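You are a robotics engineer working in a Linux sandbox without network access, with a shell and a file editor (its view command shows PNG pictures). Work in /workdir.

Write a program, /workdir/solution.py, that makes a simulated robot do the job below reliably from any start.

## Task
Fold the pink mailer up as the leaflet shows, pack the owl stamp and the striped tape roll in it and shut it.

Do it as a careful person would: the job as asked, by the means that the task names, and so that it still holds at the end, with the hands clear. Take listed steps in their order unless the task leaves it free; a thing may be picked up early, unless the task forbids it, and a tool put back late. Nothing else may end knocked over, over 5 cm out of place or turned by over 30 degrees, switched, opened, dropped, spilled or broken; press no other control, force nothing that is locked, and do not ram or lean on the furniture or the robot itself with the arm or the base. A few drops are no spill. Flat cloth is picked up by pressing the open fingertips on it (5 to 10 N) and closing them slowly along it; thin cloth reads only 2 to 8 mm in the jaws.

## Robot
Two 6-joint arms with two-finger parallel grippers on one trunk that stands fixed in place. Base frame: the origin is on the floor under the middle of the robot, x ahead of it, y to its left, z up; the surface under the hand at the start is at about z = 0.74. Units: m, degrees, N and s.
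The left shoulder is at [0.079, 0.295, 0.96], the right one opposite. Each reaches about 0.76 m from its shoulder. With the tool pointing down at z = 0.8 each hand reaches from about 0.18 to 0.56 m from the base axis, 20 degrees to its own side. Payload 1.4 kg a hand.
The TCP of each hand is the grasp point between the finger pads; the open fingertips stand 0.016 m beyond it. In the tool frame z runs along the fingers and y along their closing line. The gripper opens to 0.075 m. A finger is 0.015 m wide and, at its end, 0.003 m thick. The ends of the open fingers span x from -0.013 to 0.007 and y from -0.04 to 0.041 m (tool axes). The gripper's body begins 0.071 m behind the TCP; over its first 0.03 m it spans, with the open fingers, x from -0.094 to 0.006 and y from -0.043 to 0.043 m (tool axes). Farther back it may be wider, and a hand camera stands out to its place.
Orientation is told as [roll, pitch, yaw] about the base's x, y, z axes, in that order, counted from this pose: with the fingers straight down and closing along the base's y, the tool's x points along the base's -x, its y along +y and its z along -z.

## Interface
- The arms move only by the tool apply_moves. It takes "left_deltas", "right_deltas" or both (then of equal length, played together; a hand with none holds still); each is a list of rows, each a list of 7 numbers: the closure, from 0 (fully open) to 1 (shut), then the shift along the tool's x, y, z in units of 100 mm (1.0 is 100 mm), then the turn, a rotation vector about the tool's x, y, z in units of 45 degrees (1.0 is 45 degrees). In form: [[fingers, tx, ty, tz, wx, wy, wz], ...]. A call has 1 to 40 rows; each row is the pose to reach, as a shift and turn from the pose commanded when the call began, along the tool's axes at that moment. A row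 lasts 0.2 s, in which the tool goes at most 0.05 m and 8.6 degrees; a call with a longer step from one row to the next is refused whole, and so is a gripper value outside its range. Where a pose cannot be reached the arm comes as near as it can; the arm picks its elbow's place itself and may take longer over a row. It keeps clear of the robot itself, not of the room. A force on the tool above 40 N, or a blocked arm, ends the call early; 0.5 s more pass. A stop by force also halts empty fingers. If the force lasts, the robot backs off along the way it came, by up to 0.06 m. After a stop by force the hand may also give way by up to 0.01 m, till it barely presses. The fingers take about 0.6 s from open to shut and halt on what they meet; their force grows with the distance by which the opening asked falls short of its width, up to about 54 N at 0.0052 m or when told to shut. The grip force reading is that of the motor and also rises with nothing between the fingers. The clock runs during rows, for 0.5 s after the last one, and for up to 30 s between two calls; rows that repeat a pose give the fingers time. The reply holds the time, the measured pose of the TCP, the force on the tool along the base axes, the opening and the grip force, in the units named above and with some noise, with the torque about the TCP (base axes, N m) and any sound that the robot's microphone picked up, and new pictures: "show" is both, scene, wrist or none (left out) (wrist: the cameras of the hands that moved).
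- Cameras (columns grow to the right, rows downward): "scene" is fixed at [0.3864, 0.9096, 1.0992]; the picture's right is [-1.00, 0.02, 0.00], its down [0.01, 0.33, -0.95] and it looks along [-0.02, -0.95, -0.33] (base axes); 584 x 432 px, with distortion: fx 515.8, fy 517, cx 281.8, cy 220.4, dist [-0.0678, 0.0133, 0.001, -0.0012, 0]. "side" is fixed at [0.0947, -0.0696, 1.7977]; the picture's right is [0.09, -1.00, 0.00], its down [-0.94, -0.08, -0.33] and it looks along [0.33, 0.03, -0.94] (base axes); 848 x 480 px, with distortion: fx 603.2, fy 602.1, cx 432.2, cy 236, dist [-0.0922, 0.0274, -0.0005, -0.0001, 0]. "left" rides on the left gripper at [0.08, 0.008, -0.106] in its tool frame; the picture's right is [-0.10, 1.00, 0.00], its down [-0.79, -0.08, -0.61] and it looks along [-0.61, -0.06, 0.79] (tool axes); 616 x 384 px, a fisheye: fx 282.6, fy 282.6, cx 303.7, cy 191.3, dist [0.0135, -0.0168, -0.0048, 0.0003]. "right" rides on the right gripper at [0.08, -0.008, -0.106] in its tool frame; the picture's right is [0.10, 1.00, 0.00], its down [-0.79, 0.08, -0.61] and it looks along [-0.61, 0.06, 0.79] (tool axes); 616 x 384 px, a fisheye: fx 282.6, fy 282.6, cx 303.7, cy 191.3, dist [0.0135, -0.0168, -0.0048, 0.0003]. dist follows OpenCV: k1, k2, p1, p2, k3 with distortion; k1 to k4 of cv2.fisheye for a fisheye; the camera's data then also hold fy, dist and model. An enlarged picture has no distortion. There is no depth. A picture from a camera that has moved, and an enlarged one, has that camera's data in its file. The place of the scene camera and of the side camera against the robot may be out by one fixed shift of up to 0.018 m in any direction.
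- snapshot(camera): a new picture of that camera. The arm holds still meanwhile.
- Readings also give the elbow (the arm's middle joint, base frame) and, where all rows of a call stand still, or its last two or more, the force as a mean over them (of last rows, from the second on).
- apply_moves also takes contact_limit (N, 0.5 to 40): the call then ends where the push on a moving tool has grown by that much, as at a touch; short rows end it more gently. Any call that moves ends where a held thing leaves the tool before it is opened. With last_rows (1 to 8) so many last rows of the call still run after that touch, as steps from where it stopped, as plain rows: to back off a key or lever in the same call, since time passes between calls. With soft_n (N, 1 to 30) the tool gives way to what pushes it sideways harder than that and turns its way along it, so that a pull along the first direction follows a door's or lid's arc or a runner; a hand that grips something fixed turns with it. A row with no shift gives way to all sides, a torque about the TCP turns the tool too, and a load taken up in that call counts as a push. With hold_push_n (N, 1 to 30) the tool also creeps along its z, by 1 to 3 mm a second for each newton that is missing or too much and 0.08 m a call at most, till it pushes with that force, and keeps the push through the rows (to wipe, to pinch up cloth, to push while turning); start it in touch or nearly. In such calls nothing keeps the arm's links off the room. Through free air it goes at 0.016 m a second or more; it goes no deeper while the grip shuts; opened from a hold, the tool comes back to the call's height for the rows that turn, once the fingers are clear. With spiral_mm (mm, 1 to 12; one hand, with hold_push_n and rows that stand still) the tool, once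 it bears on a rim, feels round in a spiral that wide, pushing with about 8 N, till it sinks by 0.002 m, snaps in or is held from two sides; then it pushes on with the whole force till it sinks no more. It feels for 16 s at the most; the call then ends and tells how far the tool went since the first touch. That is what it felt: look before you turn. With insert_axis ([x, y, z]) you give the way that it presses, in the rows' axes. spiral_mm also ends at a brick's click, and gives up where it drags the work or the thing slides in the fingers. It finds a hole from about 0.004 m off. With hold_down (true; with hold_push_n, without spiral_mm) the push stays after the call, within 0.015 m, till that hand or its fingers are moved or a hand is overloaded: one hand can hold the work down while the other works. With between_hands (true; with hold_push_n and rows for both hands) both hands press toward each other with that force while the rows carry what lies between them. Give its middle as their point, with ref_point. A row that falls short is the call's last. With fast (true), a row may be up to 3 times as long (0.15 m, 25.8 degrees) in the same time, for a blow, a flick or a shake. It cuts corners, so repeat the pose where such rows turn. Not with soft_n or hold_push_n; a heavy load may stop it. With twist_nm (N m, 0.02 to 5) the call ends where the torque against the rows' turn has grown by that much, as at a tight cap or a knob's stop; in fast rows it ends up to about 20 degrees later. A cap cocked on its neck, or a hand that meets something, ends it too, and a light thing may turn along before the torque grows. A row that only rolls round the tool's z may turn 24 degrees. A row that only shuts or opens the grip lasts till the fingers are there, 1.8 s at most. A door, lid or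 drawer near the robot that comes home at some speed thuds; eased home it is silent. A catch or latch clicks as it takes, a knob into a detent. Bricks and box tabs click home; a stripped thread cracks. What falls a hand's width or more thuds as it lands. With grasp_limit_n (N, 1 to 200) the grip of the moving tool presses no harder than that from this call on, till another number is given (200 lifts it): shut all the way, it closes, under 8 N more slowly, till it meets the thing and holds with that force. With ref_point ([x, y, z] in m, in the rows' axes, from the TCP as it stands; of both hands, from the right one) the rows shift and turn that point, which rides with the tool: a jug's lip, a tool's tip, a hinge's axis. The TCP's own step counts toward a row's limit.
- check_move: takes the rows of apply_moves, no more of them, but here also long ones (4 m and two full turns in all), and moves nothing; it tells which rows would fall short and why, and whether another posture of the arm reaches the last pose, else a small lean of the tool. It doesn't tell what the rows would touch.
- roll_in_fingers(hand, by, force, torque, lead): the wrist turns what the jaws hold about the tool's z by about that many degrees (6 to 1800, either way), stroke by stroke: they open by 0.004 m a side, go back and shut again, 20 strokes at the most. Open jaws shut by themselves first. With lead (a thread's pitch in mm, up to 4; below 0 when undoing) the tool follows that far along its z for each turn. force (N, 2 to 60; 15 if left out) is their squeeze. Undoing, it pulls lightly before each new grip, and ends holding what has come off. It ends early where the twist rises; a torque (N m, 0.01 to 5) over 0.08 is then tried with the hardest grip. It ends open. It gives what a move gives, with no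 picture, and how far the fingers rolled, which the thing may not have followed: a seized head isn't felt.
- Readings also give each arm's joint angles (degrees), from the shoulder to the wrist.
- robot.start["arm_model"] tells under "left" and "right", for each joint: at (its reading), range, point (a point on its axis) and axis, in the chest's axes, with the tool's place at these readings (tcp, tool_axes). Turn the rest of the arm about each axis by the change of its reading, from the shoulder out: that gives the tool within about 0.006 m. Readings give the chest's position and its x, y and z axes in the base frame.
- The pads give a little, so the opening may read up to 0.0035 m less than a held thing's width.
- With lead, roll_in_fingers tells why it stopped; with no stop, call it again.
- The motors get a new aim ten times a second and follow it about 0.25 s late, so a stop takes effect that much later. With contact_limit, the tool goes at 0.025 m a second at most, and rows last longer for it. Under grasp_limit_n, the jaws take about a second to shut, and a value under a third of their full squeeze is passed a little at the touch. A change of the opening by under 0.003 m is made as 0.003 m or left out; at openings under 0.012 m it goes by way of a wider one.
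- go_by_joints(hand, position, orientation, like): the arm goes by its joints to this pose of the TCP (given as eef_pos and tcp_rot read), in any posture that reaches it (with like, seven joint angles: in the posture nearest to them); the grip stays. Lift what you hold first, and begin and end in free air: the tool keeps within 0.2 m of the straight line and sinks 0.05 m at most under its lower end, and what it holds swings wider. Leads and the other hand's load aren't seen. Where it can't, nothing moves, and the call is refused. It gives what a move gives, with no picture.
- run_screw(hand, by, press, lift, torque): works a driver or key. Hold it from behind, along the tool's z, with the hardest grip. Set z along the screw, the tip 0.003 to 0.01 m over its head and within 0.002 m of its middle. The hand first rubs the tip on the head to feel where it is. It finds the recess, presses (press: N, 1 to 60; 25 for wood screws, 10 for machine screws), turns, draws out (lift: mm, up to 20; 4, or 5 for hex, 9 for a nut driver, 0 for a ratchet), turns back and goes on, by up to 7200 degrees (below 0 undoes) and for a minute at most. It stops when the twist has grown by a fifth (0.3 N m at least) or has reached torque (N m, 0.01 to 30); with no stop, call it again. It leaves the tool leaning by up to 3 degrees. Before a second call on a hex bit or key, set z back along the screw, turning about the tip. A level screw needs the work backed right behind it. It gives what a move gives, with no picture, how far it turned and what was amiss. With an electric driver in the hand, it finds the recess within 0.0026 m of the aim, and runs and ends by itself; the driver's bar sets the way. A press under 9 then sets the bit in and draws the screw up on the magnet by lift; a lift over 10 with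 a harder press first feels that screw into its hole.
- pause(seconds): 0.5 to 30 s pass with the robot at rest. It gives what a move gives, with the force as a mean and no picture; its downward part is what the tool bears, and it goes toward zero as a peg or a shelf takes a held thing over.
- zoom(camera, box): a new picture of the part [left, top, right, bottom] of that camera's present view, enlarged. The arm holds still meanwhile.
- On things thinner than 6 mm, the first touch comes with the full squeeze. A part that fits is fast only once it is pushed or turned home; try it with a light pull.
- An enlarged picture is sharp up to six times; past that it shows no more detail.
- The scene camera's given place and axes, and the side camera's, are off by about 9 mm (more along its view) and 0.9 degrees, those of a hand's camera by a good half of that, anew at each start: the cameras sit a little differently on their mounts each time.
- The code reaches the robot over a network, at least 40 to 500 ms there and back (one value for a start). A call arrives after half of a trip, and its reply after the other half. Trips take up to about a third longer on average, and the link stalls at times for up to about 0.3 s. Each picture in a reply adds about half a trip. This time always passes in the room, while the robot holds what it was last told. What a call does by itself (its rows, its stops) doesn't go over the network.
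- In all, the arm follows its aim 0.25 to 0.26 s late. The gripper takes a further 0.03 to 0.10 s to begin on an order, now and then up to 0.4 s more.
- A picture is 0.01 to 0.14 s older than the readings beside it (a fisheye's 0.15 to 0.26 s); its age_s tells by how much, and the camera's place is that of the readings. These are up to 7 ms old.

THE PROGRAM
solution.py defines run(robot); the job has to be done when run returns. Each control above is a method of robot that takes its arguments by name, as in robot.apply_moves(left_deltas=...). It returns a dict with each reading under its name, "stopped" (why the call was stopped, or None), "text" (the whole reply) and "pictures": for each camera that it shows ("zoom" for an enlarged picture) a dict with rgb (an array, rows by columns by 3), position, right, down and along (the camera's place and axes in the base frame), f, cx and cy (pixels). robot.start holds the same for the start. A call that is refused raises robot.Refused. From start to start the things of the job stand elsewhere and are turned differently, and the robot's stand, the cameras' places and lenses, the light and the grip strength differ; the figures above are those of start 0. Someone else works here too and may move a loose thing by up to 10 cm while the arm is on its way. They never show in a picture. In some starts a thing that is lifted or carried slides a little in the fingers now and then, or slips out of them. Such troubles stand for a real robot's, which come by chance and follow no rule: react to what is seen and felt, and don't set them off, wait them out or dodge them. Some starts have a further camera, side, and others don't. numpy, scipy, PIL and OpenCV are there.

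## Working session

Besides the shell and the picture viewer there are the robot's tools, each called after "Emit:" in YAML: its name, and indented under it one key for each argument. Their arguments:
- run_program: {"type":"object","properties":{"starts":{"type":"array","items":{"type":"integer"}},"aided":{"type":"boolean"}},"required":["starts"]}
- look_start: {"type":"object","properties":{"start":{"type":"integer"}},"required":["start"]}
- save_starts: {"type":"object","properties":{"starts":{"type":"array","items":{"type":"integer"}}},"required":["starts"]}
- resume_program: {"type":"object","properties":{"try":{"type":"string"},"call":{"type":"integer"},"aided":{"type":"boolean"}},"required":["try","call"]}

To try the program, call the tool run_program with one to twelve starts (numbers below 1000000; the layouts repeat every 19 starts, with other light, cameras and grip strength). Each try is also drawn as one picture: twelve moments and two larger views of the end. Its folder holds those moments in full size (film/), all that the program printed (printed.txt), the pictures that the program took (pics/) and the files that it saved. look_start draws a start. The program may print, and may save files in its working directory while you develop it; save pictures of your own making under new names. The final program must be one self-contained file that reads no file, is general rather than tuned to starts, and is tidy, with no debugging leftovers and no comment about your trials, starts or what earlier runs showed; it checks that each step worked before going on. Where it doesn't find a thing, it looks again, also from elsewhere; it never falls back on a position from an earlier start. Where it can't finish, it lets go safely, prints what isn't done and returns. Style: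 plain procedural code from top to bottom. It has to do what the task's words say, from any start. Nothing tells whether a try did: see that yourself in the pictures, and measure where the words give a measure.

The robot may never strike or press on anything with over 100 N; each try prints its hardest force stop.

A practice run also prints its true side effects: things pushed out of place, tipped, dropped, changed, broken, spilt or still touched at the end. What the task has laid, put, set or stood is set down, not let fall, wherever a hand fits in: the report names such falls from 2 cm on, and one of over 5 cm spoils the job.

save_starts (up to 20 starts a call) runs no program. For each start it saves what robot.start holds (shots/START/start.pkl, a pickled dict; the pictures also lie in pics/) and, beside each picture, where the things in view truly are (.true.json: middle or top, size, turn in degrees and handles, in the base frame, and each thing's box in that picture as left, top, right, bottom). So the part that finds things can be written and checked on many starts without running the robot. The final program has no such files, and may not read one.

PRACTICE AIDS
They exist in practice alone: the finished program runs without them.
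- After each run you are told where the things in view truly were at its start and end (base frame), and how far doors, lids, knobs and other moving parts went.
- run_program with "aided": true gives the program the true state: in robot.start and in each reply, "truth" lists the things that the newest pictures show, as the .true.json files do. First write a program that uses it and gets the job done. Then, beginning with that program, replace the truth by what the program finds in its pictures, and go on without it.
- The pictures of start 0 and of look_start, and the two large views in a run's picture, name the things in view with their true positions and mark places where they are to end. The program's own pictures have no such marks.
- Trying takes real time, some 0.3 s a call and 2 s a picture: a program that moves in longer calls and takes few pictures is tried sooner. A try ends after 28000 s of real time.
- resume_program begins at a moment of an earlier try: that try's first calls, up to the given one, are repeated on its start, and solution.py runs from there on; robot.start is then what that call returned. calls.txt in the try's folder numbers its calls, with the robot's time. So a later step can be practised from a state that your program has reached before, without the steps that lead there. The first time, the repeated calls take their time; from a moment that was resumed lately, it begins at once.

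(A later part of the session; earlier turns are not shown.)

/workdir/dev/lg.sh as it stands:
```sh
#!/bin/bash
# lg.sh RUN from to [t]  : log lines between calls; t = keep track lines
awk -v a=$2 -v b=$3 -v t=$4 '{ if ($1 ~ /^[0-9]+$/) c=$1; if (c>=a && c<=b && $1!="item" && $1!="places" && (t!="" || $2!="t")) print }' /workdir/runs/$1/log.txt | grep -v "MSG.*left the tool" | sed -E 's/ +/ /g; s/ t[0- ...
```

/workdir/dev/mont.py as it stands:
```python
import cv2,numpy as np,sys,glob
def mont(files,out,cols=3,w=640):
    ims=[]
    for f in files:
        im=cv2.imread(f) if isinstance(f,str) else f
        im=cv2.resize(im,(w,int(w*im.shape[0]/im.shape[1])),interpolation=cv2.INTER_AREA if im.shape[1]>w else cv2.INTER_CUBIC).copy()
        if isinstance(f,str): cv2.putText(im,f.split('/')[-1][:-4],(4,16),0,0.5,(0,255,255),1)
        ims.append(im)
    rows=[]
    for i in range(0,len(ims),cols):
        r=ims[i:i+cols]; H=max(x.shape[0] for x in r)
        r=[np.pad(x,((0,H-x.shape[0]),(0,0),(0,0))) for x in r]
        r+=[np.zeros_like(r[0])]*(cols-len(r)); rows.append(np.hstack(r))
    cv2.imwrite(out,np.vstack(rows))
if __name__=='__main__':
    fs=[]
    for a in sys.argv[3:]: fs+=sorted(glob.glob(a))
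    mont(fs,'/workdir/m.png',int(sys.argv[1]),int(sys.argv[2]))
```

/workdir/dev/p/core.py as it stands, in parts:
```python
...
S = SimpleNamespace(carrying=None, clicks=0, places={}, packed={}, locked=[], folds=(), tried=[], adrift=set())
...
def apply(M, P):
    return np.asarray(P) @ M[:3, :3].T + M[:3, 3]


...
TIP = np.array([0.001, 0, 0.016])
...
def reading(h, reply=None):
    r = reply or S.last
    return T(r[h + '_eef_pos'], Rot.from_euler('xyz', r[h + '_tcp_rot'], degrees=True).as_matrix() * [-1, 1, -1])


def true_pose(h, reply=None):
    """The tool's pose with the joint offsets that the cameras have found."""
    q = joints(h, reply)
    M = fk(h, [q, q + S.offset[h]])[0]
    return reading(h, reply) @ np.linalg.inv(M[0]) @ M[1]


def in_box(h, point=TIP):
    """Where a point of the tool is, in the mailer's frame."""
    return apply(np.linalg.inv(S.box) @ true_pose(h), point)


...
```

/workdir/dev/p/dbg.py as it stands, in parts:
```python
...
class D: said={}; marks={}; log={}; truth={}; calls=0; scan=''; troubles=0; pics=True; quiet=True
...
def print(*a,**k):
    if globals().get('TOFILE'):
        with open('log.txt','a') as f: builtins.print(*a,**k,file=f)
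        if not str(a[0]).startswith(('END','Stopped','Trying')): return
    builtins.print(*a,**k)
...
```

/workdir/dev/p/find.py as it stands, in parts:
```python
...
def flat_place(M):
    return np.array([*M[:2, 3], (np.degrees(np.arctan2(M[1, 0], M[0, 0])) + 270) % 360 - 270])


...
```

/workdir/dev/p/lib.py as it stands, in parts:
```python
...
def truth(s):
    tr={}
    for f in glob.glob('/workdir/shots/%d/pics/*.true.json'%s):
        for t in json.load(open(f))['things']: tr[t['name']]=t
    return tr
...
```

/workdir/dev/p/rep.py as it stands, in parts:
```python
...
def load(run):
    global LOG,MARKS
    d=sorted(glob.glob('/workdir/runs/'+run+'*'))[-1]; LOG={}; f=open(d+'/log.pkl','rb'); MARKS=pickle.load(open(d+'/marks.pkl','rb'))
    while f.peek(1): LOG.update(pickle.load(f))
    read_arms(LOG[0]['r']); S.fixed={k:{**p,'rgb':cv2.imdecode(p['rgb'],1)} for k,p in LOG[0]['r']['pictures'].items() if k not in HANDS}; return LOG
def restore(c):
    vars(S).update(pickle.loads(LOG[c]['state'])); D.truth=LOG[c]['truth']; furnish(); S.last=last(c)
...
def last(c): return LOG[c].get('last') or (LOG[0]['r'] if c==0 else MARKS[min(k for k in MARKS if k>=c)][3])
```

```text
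truly, at the end (base frame, m): pink mailer middle [0.391, 0.138, 0.741], turned -103.0 degrees; owl stamp middle [0.464, -0.299, 0.753], turned -38.0 degrees; pink mailer inside top [0.395, 0.137, 0.743], turned -103.0 degrees; striped tape roll middle [0.519, -0.239, 0.753], turned 137.0 degrees; pink mailer left back ear middle [0.44, 0.218, 0.772], turned to 78.2 degrees (shut 90.0, open 0.0); pink mailer right inner wall middle [0.37, 0.043, 0.83], turned to 29.3 degrees (shut 90.0, open 0.0); pink mailer right wall top middle [0.366, 0.025, 0.802], turned to 32.3 degrees (shut 90.0, open 0.0); pink mailer right front ear middle [0.344, 0.062, 0.772], turned to 92.2 degrees (shut 90.0, open 0.0); pink mailer right outer wall middle [0.369, 0.038, 0.77], turned to 64.1 degrees (shut 90.0, open 0.0); pink mailer left front ear middle [0.382, 0.227, 0.772], turned to 90.0 degrees (shut 90.0, open 0.0); pink mailer left outer wall middle [0.418, 0.255, 0.742], turned to 0.7 degrees (shut 90.0, open 0.0); pink mailer right back ear middle [0.401, 0.049, 0.772], turned to 91.3 degrees (shut 90.0, open 0.0); pink mailer left wall top middle [0.426, 0.289, 0.742], turned to -0.5 degrees (shut 90.0, open 0.0); pink mailer right lid wing middle [0.422, 0.028, 0.854], turned to -1.1 degrees (shut 90.0, open 0.0); pink mailer left lid wing middle [0.466, 0.223, 0.854], turned to 0.2 degrees (shut 90.0, open 0.0); pink mailer back wall middle [0.442, 0.126, 0.773], turned to 89.1 degrees (shut 90.0, open 0.0)
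truly, parts that move: pink mailer front wall turns from 90 (shut) to 0 (open) degrees: 0 at the start, 0 to 149.5 on the way, 88.8 at the end; pink mailer left front ear turns from 90 (shut) to 0 (open) degrees: -0 at the start, -38.6 to 172 on the way, 90 at the end; pink mailer left outer wall turns from 90 (shut) to 0 (open) degrees: -0 at the start, -0.2 to 3.3 on the way, 0.7 at the end; pink mailer right front ear turns from 90 (shut) to 0 (open) degrees: -0 at the start, -38.6 to 172 on the way, 92.2 at the end; pink mailer left wall top turns from 90 (shut) to 0 (open) degrees: -0 at the start, -0.6 to 1.1 on the way, -0.5 at the end; pink mailer back wall turns from 90 (shut) to 0 (open) degrees: -0 at the start, -0.1 to 91.3 on the way, 89.1 at the end; pink mailer right outer wall turns from 90 (shut) to 0 (open) degrees: -0 at the start, -1.2 to 90.6 on the way, 64.1 at the end; pink mailer right inner wall turns from 90 (shut) to 0 (open) degrees: -0 at the start, -0 to 60.8 on the way, 29.3 at the end
Trying again to lock the sides: the right hand is held up
Trying again to lock the sides: the right hand is held up
Trying again to lock the sides: a move was cut short: stopped in row 3 (left hand): the force on the tool passed its limit at 40 N (the readings are from after the stop); the commanded pose is now the measured one
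Trying again to lock the sides: a move was cut short: stopped in row 5 (left hand): the force on the tool passed its limit at 47 N (the readings are from after the stop); the commanded pose is now the measured one
Trying again to lock the sides: the right hand is held up
END cpu105 ['fold the front ears in'] troubles 5

start 47: the program ran to its end; ended at 1156 s after 676 calls; force stops 0; side effects: none; picture: runs/058_start47/film.png
truly, at the start (base frame, m): pink mailer middle [0.307, 0.123, 0.741], turned -111.0 degrees; owl stamp middle [0.277, -0.211, 0.753], turned -101.0 degrees; pink mailer inside top [0.311, 0.121, 0.743], turned -111.0 degrees; striped tape roll middle [0.356, -0.234, 0.753], turned 74.0 degrees; order tray middle [0.316, -0.222, 0.744], turned -106.0 degrees; pink mailer right lid wing middle [0.423, -0.031, 0.741], turned to 0.0 degrees (shut 90.0, open 0.0); pink mailer front wall middle [0.23, 0.153, 0.741], turned to 0.0 degrees (shut 90.0, open 0.0); pink mailer right front ear middle [0.192, 0.052, 0.741], turned to -0.0 degrees (shut 90.0, open 0.0); pink mailer right outer wall middle [0.263, 0.011, 0.741], turned to -0.0 degrees (shut 90.0, open 0.0); pink mailer right back ear middle [0.344, -0.007, 0.741], turned to 0.0 degrees (shut 90.0, open 0.0); pink mailer right inner wall middle [0.238, -0.053, 0.741], turned to -0.0 degrees (shut 90.0, open 0.0); pink mailer right wall top middle [0.25, -0.022, 0.741], turned to -0.0 degrees (shut 90.0, open 0.0); pink mailer back wall middle [0.384, 0.092, 0.741], turned to -0.0 degrees (shut 90.0, open 0.0); pink mailer left front ear middle [0.27, 0.252, 0.741], turned to -0.0 degrees (shut 90.0, open 0.0); pink mailer left outer wall middle [0.351, 0.234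, 0.741], turned to -0.0 degrees (shut 90.0, open 0.0); pink mailer left back ear middle [0.422, 0.193, 0.741], turned to 0.0 degrees (shut 90.0, open 0.0)
truly, at the end (base frame, m): pink mailer middle [0.381, 0.158, 0.741], turned -88.0 degrees; owl stamp middle [0.277, -0.211, 0.753], turned -101.0 degrees; pink mailer inside top [0.385, 0.158, 0.743], turned -88.0 degrees; striped tape roll middle [0.356, -0.234, 0.753], turned 74.0 degrees; pink mailer right outer wall middle [0.385, 0.069, 0.773], turned to 89.6 degrees (shut 90.0, open 0.0); pink mailer right front ear middle [0.356, 0.071, 0.771], turned to 89.5 degrees (shut 90.0, open 0.0); pink mailer right inner wall middle [0.384, 0.076, 0.774], turned to 94.5 degrees (shut 90.0, open 0.0); pink mailer right wall top middle [0.385, 0.072, 0.805], turned to 84.8 degrees (shut 90.0, open 0.0); pink mailer right back ear middle [0.414, 0.074, 0.772], turned to 89.5 degrees (shut 90.0, open 0.0); pink mailer right lid wing middle [0.44, 0.06, 0.854], turned to -0.1 degrees (shut 90.0, open 0.0); pink mailer front wall middle [0.33, 0.155, 0.773], turned to 90.9 degrees (shut 90.0, open 0.0); pink mailer back wall middle [0.433, 0.16, 0.773], turned to 88.4 degrees (shut 90.0, open 0.0); pink mailer lid middle [0.436, 0.16, 0.854], turned to -0.3 degrees (shut 90.0, open 0.0); pink mailer tuck flap middle [0.438, 0.16, 0.932], turned to -0.0 degrees (shut 90.0, open 0.0); pink mailer left front ear middle [0.348, 0.248, 0.771], turned to 71.8 degrees (shut 90.0, open 0.0); pink mailer left back ear middle [0.408, 0.249, 0.772], turned to 76.4 degrees (shut 90.0, open 0.0)
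truly, parts that move: pink mailer right lid wing turns from 90 (shut) to 0 (open) degrees: 0 at the start, -0.1 to 0.2 on the way, -0.1 at the end; pink mailer front wall turns from 90 (shut) to 0 (open) degrees: 0 at the start, 0 to 151.2 on the way, 90.9 at the end; pink mailer right front ear turns from 90 (shut) to 0 (open) degrees: -0 at the start, -45.3 to 172 on the way, 89.5 at the end; pink mailer right outer wall turns from 90 (shut) to 0 (open) degrees: -0 at the start, -1.5 to 90.5 on the way, 89.6 at the end; pink mailer right back ear turns from 90 (shut) to 0 (open) degrees: 0 at the start, 0 to 171 on the way, 89.5 at the end; pink mailer right inner wall turns from 90 (shut) to 0 (open) degrees: -0 at the start, -0.1 to 110.1 on the way, 94.5 at the end; pink mailer right wall top turns from 90 (shut) to 0 (open) degrees: -0 at the start, -0.6 to 99.4 on the way, 84.8 at the end; pink mailer back wall turns from 90 (shut) to 0 (open) degrees: -0 at the start, -0.2 to 88.5 on the way, 88.4 at the end
Trying again to lock the sides: the side has sprung open
Trying again to lock the sides: the tab has not clicked
Trying again to lock the sides: the side has sprung open
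Trying again to lock the sides: the side has sprung open
Trying again to lock the sides: the mailer is not where it was
END cpu209 ['fold the front ears in'] troubles 5

start 48: the program ran to its end; ended at 676 s after 345 calls; force stops 0; side effects: none; picture: runs/058_start48/film.png
truly, at the start (base frame, m): pink mailer middle [0.347, 0.149, 0.741], turned -29.0 degrees; owl stamp middle [0.498, -0.149, 0.753], turned 78.0 degrees; pink mailer inside top [0.348, 0.153, 0.743], turned -29.0 degrees; striped tape roll middle [0.419, -0.125, 0.753], turned -107.0 degrees; pink mailer back wall middle [0.387, 0.222, 0.741], turned to -0.0 degrees (shut 90.0, open 0.0); pink mailer left back ear middle [0.293, 0.273, 0.741], turned to 0.0 degrees (shut 90.0, open 0.0); pink mailer left outer wall middle [0.242, 0.208, 0.741], turned to -0.0 degrees (shut 90.0, open 0.0); pink mailer lid middle [0.427, 0.292, 0.741], turned to -0.0 degrees (shut 90.0, open 0.0); pink mailer left lid wing middle [0.34, 0.341, 0.741], turned to 0.0 degrees (shut 90.0, open 0.0); pink mailer left wall top middle [0.212, 0.225, 0.741], turned to -0.0 degrees (shut 90.0, open 0.0); pink mailer right front ear middle [0.4, 0.025, 0.741], turned to -0.0 degrees (shut 90.0, open 0.0); order tray middle [0.46, -0.137, 0.744], turned 73.0 degrees; pink mailer front wall middle [0.306, 0.077, 0.741], turned to 0.0 degrees (shut 90.0, open 0.0); pink mailer left inner wall middle [0.182, 0.242, 0.741], turned to -0.0 degrees (shut 90.0, open 0.0); pink mailer left front ear middle [0.213, 0.131, 0.741], turned to -0.0 degrees (shut 90.0, open 0.0); pink mailer right back ear middle [0.48, 0.167, 0.741], turned to 0.0 degrees (shut 90.0, open 0.0)
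truly, at the end (base frame, m): pink mailer middle [0.35, 0.135, 0.775], turned -109.0 degrees; owl stamp middle [0.498, -0.149, 0.753], turned 78.0 degrees; pink mailer inside top [0.353, 0.133, 0.774], turned -109.0 degrees; striped tape roll middle [0.419, -0.125, 0.753], turned -107.0 degrees; pink mailer left front ear middle [0.355, 0.245, 0.839], turned to -23.0 degrees (shut 90.0, open 0.0); pink mailer left inner wall middle [0.416, 0.31, 0.782], turned to 16.7 degrees (shut 90.0, open 0.0); pink mailer left wall top middle [0.4, 0.281, 0.776], turned to -0.5 degrees (shut 90.0, open 0.0); pink mailer left outer wall middle [0.388, 0.248, 0.776], turned to 0.1 degrees (shut 90.0, open 0.0); pink mailer front wall middle [0.328, 0.142, 0.835], turned to 81.3 degrees (shut 90.0, open 0.0); pink mailer left back ear middle [0.443, 0.193, 0.765], turned to 88.3 degrees (shut 90.0, open 0.0)
truly, parts that move: pink mailer back wall turns from 90 (shut) to 0 (open) degrees: -0 at the start, -0.3 to 85.4 on the way, 40.4 at the end; pink mailer left back ear turns from 90 (shut) to 0 (open) degrees: 0 at the start, 0 to 162.9 on the way, 88.3 at the end; pink mailer left outer wall turns from 90 (shut) to 0 (open) degrees: -0 at the start, -0.2 to 0.2 on the way, 0.1 at the end; pink mailer lid turns from 90 (shut) to 0 (open) degrees: -0 at the start, -0.1 to 0.5 on the way, 0 at the end; pink mailer left lid wing turns from 90 (shut) to 0 (open) degrees: 0 at the start, 0 to 0.3 on the way, 0.2 at the end; pink mailer left wall top turns from 90 (shut) to 0 (open) degrees: -0 at the start, -0.6 to 2.9 on the way, -0.5 at the end; pink mailer right front ear turns from 90 (shut) to 0 (open) degrees: -0 at the start, -43.5 to 172 on the way, 92.4 at the end; pink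 mailer front wall turns from 90 (shut) to 0 (open) degrees: 0 at the start, 0 to 150.7 on the way, 81.3 at the end
Trying again to fold the front ears in: the mailer is not to be seen
Stopped: the mailer is not to be seen. Still to do: fold the front ears in, lock the sides, pack the stamp and the tape, fold the lid wings, fold the tuck flap, shut the lid.
END cpu74 ['fold the front ears in'] troubles 1

start 51: the program ran to its end; ended at 633 s after 354 calls; force stops 0; side effects: none; picture: runs/058_start51/film.png
truly, at the start (base frame, m): pink mailer middle [0.291, 0.225, 0.741], turned -147.0 degrees; owl stamp middle [0.365, -0.19, 0.753], turned -43.0 degrees; pink mailer inside top [0.293, 0.221, 0.743], turned -147.0 degrees; striped tape roll middle [0.426, -0.135, 0.753], turned 132.0 degrees; pink mailer left outer wall middle [0.391, 0.29, 0.741], turned to -0.0 degrees (shut 90.0, open 0.0); pink mailer left back ear middle [0.426, 0.215, 0.741], turned to 0.0 degrees (shut 90.0, open 0.0); pink mailer back wall middle [0.337, 0.155, 0.741], turned to -0.0 degrees (shut 90.0, open 0.0); pink mailer right lid wing middle [0.297, 0.032, 0.741], turned to 0.0 degrees (shut 90.0, open 0.0); pink mailer left wall top middle [0.421, 0.31, 0.741], turned to -0.0 degrees (shut 90.0, open 0.0); pink mailer left front ear middle [0.336, 0.352, 0.741], turned to -0.0 degrees (shut 90.0, open 0.0); pink mailer front wall middle [0.246, 0.294, 0.741], turned to 0.0 degrees (shut 90.0, open 0.0); pink mailer left inner wall middle [0.449, 0.328, 0.741], turned to -0.0 degrees (shut 90.0, open 0.0); pink mailer left lid wing middle [0.465, 0.142, 0.741], turned to 0.0 degrees (shut 90.0, open 0.0); pink mailer right back ear middle [0.246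, 0.097, 0.741], turned to 0.0 degrees (shut 90.0, open 0.0); pink mailer lid middle [0.381, 0.087, 0.741], turned to -0.0 degrees (shut 90.0, open 0.0); order tray middle [0.395, -0.163, 0.744], turned -48.0 degrees
truly, at the end (base frame, m): pink mailer middle [0.395, 0.11, 0.776], turned -122.0 degrees; owl stamp middle [0.365, -0.19, 0.753], turned -43.0 degrees; pink mailer inside top [0.399, 0.108, 0.774], turned -122.0 degrees; striped tape roll middle [0.426, -0.135, 0.753], turned 132.0 degrees; pink mailer left front ear middle [0.425, 0.217, 0.839], turned to -19.4 degrees (shut 90.0, open 0.0); pink mailer front wall middle [0.375, 0.123, 0.837], turned to 78.5 degrees (shut 90.0, open 0.0); pink mailer left inner wall middle [0.498, 0.267, 0.782], turned to 15.6 degrees (shut 90.0, open 0.0); pink mailer left wall top middle [0.477, 0.242, 0.776], turned to -0.4 degrees (shut 90.0, open 0.0); pink mailer left outer wall middle [0.458, 0.212, 0.776], turned to 0.0 degrees (shut 90.0, open 0.0)
truly, parts that move: pink mailer left outer wall turns from 90 (shut) to 0 (open) degrees: -0 at the start, -0.2 to 0.3 on the way, 0 at the end; pink mailer left back ear turns from 90 (shut) to 0 (open) degrees: 0 at the start, 0 to 163.2 on the way, 87.6 at the end; pink mailer back wall turns from 90 (shut) to 0 (open) degrees: -0 at the start, -0.1 to 87.2 on the way, 40.7 at the end; pink mailer right lid wing turns from 90 (shut) to 0 (open) degrees: 0 at the start, 0 to 0.3 on the way, 0.2 at the end; pink mailer left wall top turns from 90 (shut) to 0 (open) degrees: -0 at the start, -0.4 to 2.6 on the way, -0.4 at the end; pink mailer left front ear turns from 90 (shut) to 0 (open) degrees: -0 at the start, -37.4 to 0.3 on the way, -19.4 at the end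; pink mailer front wall turns from 90 (shut) to 0 (open) degrees: 0 at the start, 0 to 149.2 on the way, 78.5 at the end; pink mailer left inner wall turns from 90 (shut) to 0 (open) degrees: -0 at the start, -0.5 to 42.3 on the way, 15.6 at the end
Trying again to fold the back ears: the right hand is held up
Trying again to fold the front ears in: the mailer is not where it was
Stopped: the mailer is not to be seen. Still to do: fold the front ears in, lock the sides, pack the stamp and the tape, fold the lid wings, fold the tuck flap, shut the lid.
END cpu70 ['fold the front wall up'] troubles 2

start 56: the program ran to its end; ended at 1248 s after 649 calls; force stops 1, the hardest at 43 N; side effects: mailer right front ear is still touched; mailer right back ear is still touched; mailer front is still touched; picture: runs/058_start56/film.png
truly, at the start (base frame, m): pink mailer middle [0.471, 0.235, 0.741], turned -57.0 degrees; owl stamp middle [0.473, -0.136, 0.753], turned -156.0 degrees; pink mailer inside top [0.475, 0.238, 0.743], turned -57.0 degrees; striped tape roll middle [0.5, -0.213, 0.753], turned 19.0 degrees; pink mailer left front ear middle [0.344, 0.28, 0.741], turned to -0.0 degrees (shut 90.0, open 0.0); pink mailer front wall middle [0.402, 0.19, 0.741], turned to 0.0 degrees (shut 90.0, open 0.0); pink mailer left outer wall middle [0.405, 0.336, 0.741], turned to -0.0 degrees (shut 90.0, open 0.0); pink mailer left wall top middle [0.386, 0.365, 0.741], turned to -0.0 degrees (shut 90.0, open 0.0); pink mailer left inner wall middle [0.368, 0.393, 0.741], turned to -0.0 degrees (shut 90.0, open 0.0); pink mailer right front ear middle [0.462, 0.101, 0.741], turned to -0.0 degrees (shut 90.0, open 0.0); pink mailer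 left back ear middle [0.48, 0.37, 0.741], turned to 0.0 degrees (shut 90.0, open 0.0); order tray middle [0.486, -0.174, 0.744], turned -161.0 degrees; pink mailer back wall middle [0.541, 0.281, 0.741], turned to -0.0 degrees (shut 90.0, open 0.0); pink mailer right outer wall middle [0.537, 0.135, 0.741], turned to -0.0 degrees (shut 90.0, open 0.0); pink mailer right wall top middle [0.556, 0.106, 0.741], turned to -0.0 degrees (shut 90.0, open 0.0); pink mailer right back ear middle [0.599, 0.19, 0.741], turned to 0.0 degrees (shut 90.0, open 0.0)
truly, at the end (base frame, m): pink mailer middle [0.404, 0.142, 0.742], turned -85.0 degrees; owl stamp middle [0.473, -0.136, 0.753], turned -156.0 degrees; pink mailer inside top [0.408, 0.143, 0.743], turned -85.0 degrees; striped tape roll middle [0.5, -0.213, 0.753], turned 19.0 degrees; pink mailer right back ear middle [0.442, 0.06, 0.772], turned to 87.9 degrees (shut 90.0, open 0.0); pink mailer right front ear middle [0.384, 0.054, 0.771], turned to 86.9 degrees (shut 90.0, open 0.0); pink mailer left lid wing middle [0.448, 0.246, 0.855], turned to 1.2 degrees (shut 90.0, open 0.0); pink mailer right outer wall middle [0.415, 0.023, 0.742], turned to 0.8 degrees (shut 90.0, open 0.0); pink mailer left wall top middle [0.397, 0.227, 0.806], turned to 82.6 degrees (shut 90.0, open 0.0); pink mailer right wall top middle [0.419, -0.012, 0.742], turned to -0.2 degrees (shut 90.0, open 0.0); pink mailer right lid wing middle [0.467, 0.047, 0.854], turned to 0.1 degrees (shut 90.0, open 0.0); pink mailer left inner wall middle [0.397, 0.223, 0.775], turned to 96.7 degrees (shut 90.0, open 0.0); pink mailer left outer wall middle [0.396, 0.23, 0.774], turned to 89.6 degrees (shut 90.0, open 0.0); pink mailer lid middle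 [0.458, 0.147, 0.855], turned to 0.3 degrees (shut 90.0, open 0.0); pink mailer back wall middle [0.456, 0.147, 0.773], turned to 88.8 degrees (shut 90.0, open 0.0); pink mailer left back ear middle [0.426, 0.23, 0.773], turned to 89.5 degrees (shut 90.0, open 0.0)
truly, parts that move: pink mailer left front ear turns from 90 (shut) to 0 (open) degrees: -0 at the start, -56.4 to 172 on the way, 89.5 at the end; pink mailer front wall turns from 90 (shut) to 0 (open) degrees: 0 at the start, 0 to 154.4 on the way, 90.7 at the end; pink mailer left outer wall turns from 90 (shut) to 0 (open) degrees: -0 at the start, -0.2 to 90.5 on the way, 89.6 at the end; pink mailer left wall top turns from 90 (shut) to 0 (open) degrees: -0 at the start, -0.6 to 90.5 on the way, 82.6 at the end; pink mailer left inner wall turns from 90 (shut) to 0 (open) degrees: -0 at the start, -0.2 to 108.2 on the way, 96.7 at the end; pink mailer right front ear turns from 90 (shut) to 0 (open) degrees: -0 at the start, -56.4 to 172 on the way, 86.9 at the end; pink mailer left back ear turns from 90 (shut) to 0 (open) degrees: 0 at the start, 0 to 161.9 on the way, 89.5 at the end; pink mailer back wall turns from 90 (shut) to 0 (open) degrees: -0 at the start, -0.1 to 89.4 on the way, 88.8 at the end
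Trying again to lock the sides: the side has sprung open
Trying again to lock the sides: the side has sprung open
Trying again to lock the sides: the side has sprung open
Trying again to lock the sides: a move was cut short: stopped in row 3 (left hand): the force on the tool passed its limit at 43 N (the readings are from after the stop); the commanded pose is now the measured one
Trying again to lock the sides: the tab has not clicked
END cpu118 ['fold the front ears in'] troubles 5
```

```bash
grep -A2 ":" /tmp/mon.txt | grep -E "Mem|load" | awk 'NR%10<2' | cut -c1-90 | head -14; cd /workdir/dev
for s in 39 48 51; do echo "### $s"; n=$(grep -m1 -B0 -E "box [0-9-]+,[0-9-]+,[0-9-]+,(3|4)[0-9]" /workdir/runs/058_start$s/log.txt | cut -d' ' -f1); W=190 ./lg.sh 058_start$s $((n-22)) $((n+2)) | tail -9; done
```

```text
Mem:            3984         353        3466          13         393        3631
 20:35:34 up  8:20,  0 users,  load average: 0.77, 0.80, 0.57
Mem:            3984        1760        1732          13         728        2224
 20:45:34 up  8:30,  0 users,  load average: 0.71, 1.32, 0.97
Mem:            3984        1456        2135          13         634        2528
 20:55:34 up  8:40,  0 users,  load average: 0.60, 0.77, 0.84
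Mem:            3984         797        3016          13         412        3187
 21:05:34 up  8:50,  0 users,  load average: 0.20, 0.37, 0.61
Mem:            3984         452        3556          13         199        3532
### 39
308 see l0.96/0.96 e[-14 7 1] box 432,119,-100,0
315 carried l[-7.5 -63.8 41.7] F[-1.3 -1.3 -5.3] o2.5 g55 box 404,81,-115,0 bw=42.6
319 see l?0.21/0.10 sc?0.18/0.05 r?0.47/0.28 e[8 -6 -4] fw:90/79 box 378,93,-110,20 fw=79 bw=41.5 row=0
Trying again to fold the front ears in: the mailer is not to be seen
319 TROUBLE box 378,93,-110,20
324 see l?0.27/0.10 r?0.28/0.13 sc?0.22/0.02 e[30 -14 -9] fw:90/78.4 rfe:93/92.6 [-1 57] box 356,101,-105,41 fw=78.4
Stopped: the mailer is not to be seen. Still to do: fold the front ears in, lock the sides, pack the stamp and the tape, fold the lid wings, fold the tuck flap, shut the lid.
END cpu62 ['fold the front ears in'] troubles 1
324 MARK end box 356,101,-105,41 fw=78.4 bw=41.1 lfe=-13.6 lbe=91.1 liw=16.7 rfe=92.6 rbe=75.6 riw=17.9
### 48
329 see l0.74/0.74 e[-15 8 1] lfe:-26/-23 lbe:93/88.3 rfe:102/92.5 box 392,180,-76,0
336 carried l[11.9 -53.5 41.4] F[-0.1 0.8 -10.4] o2.4 g59 box 387,124,-108,0 bw=41.1
340 see l?0.26/0.13 sc?0.17/0.05 r?0.36/0.06 e[5 1 1] fw:91/83.9 lfe:-26/-23 lbe:93/88.3 rfe:102/92.5 box 366,129,-109,26 fw=83.9
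Trying again to fold the front ears in: the mailer is not to be seen
340 TROUBLE box 366,129,-109,26
345 see l?0.26/0.14 r?0.25/0.14 sc?0.24/0.04 e[21 -5 1] fw:91/81.3 lfe:-26/-23 lbe:93/88.3 rfe:102/92.4 [-1 23] box 350,135,-109,41 fw=81.3 bw=40.4
Stopped: the mailer is not to be seen. Still to do: fold the front ears in, lock the sides, pack the stamp and the tape, fold the lid wings, fold the tuck flap, shut the lid.
END cpu74 ['fold the front ears in'] troubles 1
345 MARK end box 350,135,-109,41 fw=81.3 bw=40.4 lfe=-23 lbe=88.3 liw=16.7 rfe=92.4 rbe=92.9 riw=16.3
### 51
 go right room 30/30 cost 4 [53 36 103 11 86 -6] clamp_ways front wall 0.04 -1 30 12 84
345 see r?0.18/0.03 e[11 -23 1] fw:90/79.1 bw:45/40.2 lbe:84/87.6 box 389,114,-121,19 fw=79.1 bw=40.2
348 see sc?0.19/0.04 si?0.54/0.06 l?0.17/0.08 e[11 -23 1] fw:90/79.1 bw:45/40.2 lbe:84/87.6 box 389,114,-121,19
Trying again to fold the front ears in: the mailer is not where it was
348 TROUBLE box 389,114,-121,19
354 see l?0.28/0.04 r?0.24/0.31 sc?0.17/0.00 si?0.26/0.05 e[5 -19 2] fw:90/78.5 bw:45/40.7 lfe:-18/-19.4 lbe:84/87.6 [207 38] box 395,110,-122,41 fw=78.5 bw=40.7
Stopped: the mailer is not to be seen. Still to do: fold the front ears in, lock the sides, pack the stamp and the tape, fold the lid wings, fold the tuck flap, shut the lid.
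END cpu70 ['fold the front wall up'] troubles 2
354 MARK end box 395,110,-122,41 fw=78.5 bw=40.7 lfe=-19.4 lbe=87.6 liw=15.6 rfe=-19.4 rbe=75.4 riw=15.5
```

```bash
cd /workdir/dev; ls ../runs/058_start39/v03[012]* ../runs/058_start51/v03[34]* | sed 's/.*runs.//' | tr '\n' ' '; python3 mont.py 3 520 "../runs/058_start39/v0308_left.jpg" "../runs/058_start39/v0319_left.jpg" "../runs/058_start39/v0319_scene.jpg" "../runs/058_start48/v0329_left.jpg" "../runs/058_start48/v0340_left.jpg" "../runs/058_start48/v0340_scene.jpg"; W=200 ./lg.sh 058_start39 296 316; W=200 ./lg.sh 058_start51 325 345
```

```text
058_start39/v0301_left.jpg 058_start39/v0301_right.jpg 058_start39/v0301_scene.jpg 058_start39/v0308_left.jpg 058_start39/v0319_left.jpg 058_start39/v0319_right.jpg 058_start39/v0319_scene.jpg 058_start39/v0324_left.jpg 058_start39/v0324_right.jpg 058_start39/v0324_scene.jpg 058_start51/v0342_left.jpg 058_start51/v0342_right.jpg 058_start51/v0342_scene.jpg 058_start51/v0342_side.jpg 058_start51/v0345_right.jpg 058_start51/v0348_left.jpg 058_start51/v0348_scene.jpg 058_start51/v0348_side.jpg 296 pinched r[57.5 -49.2 31.9] F[-1.8 -0.1 -2.1] o5.3 g55 l[-40.3 -54 42.6] F[0.1 -1.5 -11.6] o2.7 g55 box 433,120,-99,0 fw=84.8 rfe=172
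301 see r0.91/0.91 sc0.99/0.99 l0.97/0.92 e[-14 7 1] rfe:93/92.7 [57] box 432,119,-100,0 fw=88 rfe=92.7
301 == MARK fold the front ears in cpu52 box 432,119,-100,0 fw=88 bw=43.2 lfe=-13.6 lbe=91.1 liw=16.7 rfe=92.7 rbe=75.6 riw=17.9
 tray [435 -218 -45] [0.61 0.58 0.75] None
 move [0.418 0.126 -98.715] -> [0.382 0.089 -114.004] room 30 cost 4/0 n96 from 10 cost 4
 go left room 80/80 cost 0 [29 29 111 40 90 -70] carry_ways front wall -0.04 1 0
308 see l0.96/0.96 e[-14 7 1] box 432,119,-100,0
315 carried l[-7.5 -63.8 41.7] F[-1.3 -1.3 -5.3] o2.5 g55 box 404,81,-115,0 bw=42.6
329 see l0.89/0.89 e[-10 8 1] box 426,120,-135,0
337 carried l[5.6 -37.2 42.4] F[1 0.3 -7.5] o2.4 g56 box 416,83,-125,0 bw=42.6
342 see l?0.34/0.27 sc?0.40/0.08 si?0.72/0.34 r?0.56/0.41 e[-4 -0 0] fw:90/83.4 lbe:84/87.7 box 404,91,-120,21 fw=83.4
 go right room 30/30 cost 4 [53 36 103 11 86 -6] clamp_ways front wall 0.04 -1 30 12 84
345 see r?0.18/0.03 e[11 -23 1] fw:90/79.1 bw:45/40.2 lbe:84/87.6 box 389,114,-121,19 fw=79.1 bw=40.2
```

View /workdir/m.png

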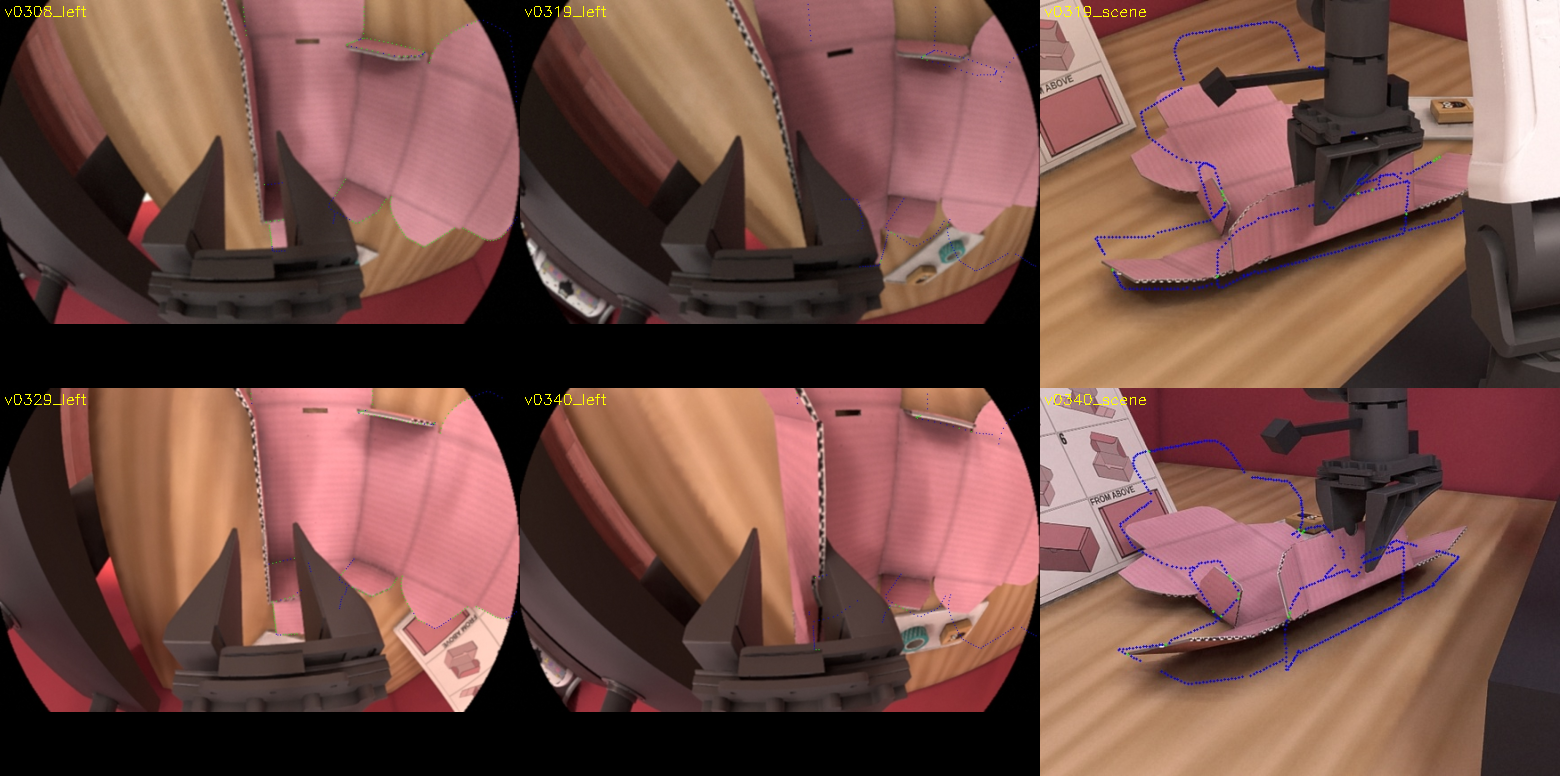

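```bash
cd /workdir/dev/p; cat > /tmp/t.py <<'E'
exec(open('/workdir/dev/p/rep.py').read())
for run,c0,c1 in (('058_start39',308,317),('058_start48',329,338),('058_start51',329,339)):
    load(run); restore(c0); box=S.box.copy()
    print(run,'before',np.round(in_box('left')*1000),S.angles['front wall'])
    restore(c1); new=S.box; print(' after in new box',np.round(in_box('left')*1000),'trim',S.trim['left'].round(1),'cmd',np.round(apply(np.linalg.inv(new)@S.command['left'],TIP)*1000),'read',np.round(apply(np.linalg.inv(new)@reading('left'),TIP)*1000))
    S.box=box; print(' after in old box',np.round(in_box('left')*1000),'open',S.last['left_opening'],(np.linalg.inv(new)@true_pose('left'))[:3,:3].round(2).tolist())
    print(flat_place(new).round(3), D.truth['pink mailer'])
E
python3 /tmp/t.py; sed -n 309,320p /workdir/runs/058_start39/calls.txt
```

```text
058_start39 before [-39 -51 93] 90.21509120634195
 after in new box [-42 -82 73] trim [0.7 1.6 1.5 3 -0.3 -1] cmd [-31 -65 76] read [-33 -65 72]
 after in old box [-19 -94 73] open 0.0334 [[-1.0, 0.02, -0.02], [0.02, 0.99, -0.11], [0.02, -0.11, -0.99]]
[0.386 0.087 -114.149] {'name': 'pink mailer', 'centre': [0.378, 0.093, 0.759], 'size': [0.176, 0.103, 0.003], 'yaw': -110.0, 'tilt': 20, 'foot_top_z': [0.741, 0.778]}
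058_start48 before [-19 -49 92] 91.3107305399069
 after in new box [-19 -65 70] trim [0.4 2.3 1.2 -0.5 -1 -0.4] cmd [-1 -50 69] read [-2 -51 66]
 after in old box [3 -66 70] open 0.0333 [[-1.0, 0.01, -0.01], [0.01, 1.0, -0.08], [0.01, -0.08, -1.0]]
[0.371 0.13 -107.533] {'name': 'pink mailer', 'centre': [0.366, 0.129, 0.764], 'size': [0.176, 0.103, 0.003], 'yaw': -109.0, 'tilt': 25, 'foot_top_z': [0.741, 0.787]}
058_start51 before [-37 -49 93] 90.37634477850824
 after in new box [-33 -66 72] trim [0.9 1.7 1.4 0.3 0.9 -0.2] cmd [-30 -50 73] read [-29 -50 71]
 after in old box [17 -52 72] open 0.0336 [[1.0, -0.02, 0.01], [-0.02, -1.0, -0.07], [0.01, 0.07, -1.0]]
[0.404 0.088 -123.187] {'name': 'pink mailer', 'centre': [0.404, 0.091, 0.76], 'size': [0.176, 0.103, 0.003], 'yaw': -120.0, 'tilt': 21, 'foot_top_z': [0.741, 0.779]}
309 608.8 s apply_moves
310 611.6 s apply_moves
311 613.3 s apply_moves
312 614.3 s apply_moves
313 615.4 s apply_moves
314 616.5 s apply_moves
315 617.5 s apply_moves
316 619.6 s apply_moves
317 619.8 s snapshot
318 620.1 s zoom
319 620.4 s snapshot
320 624.6 s apply_moves
```

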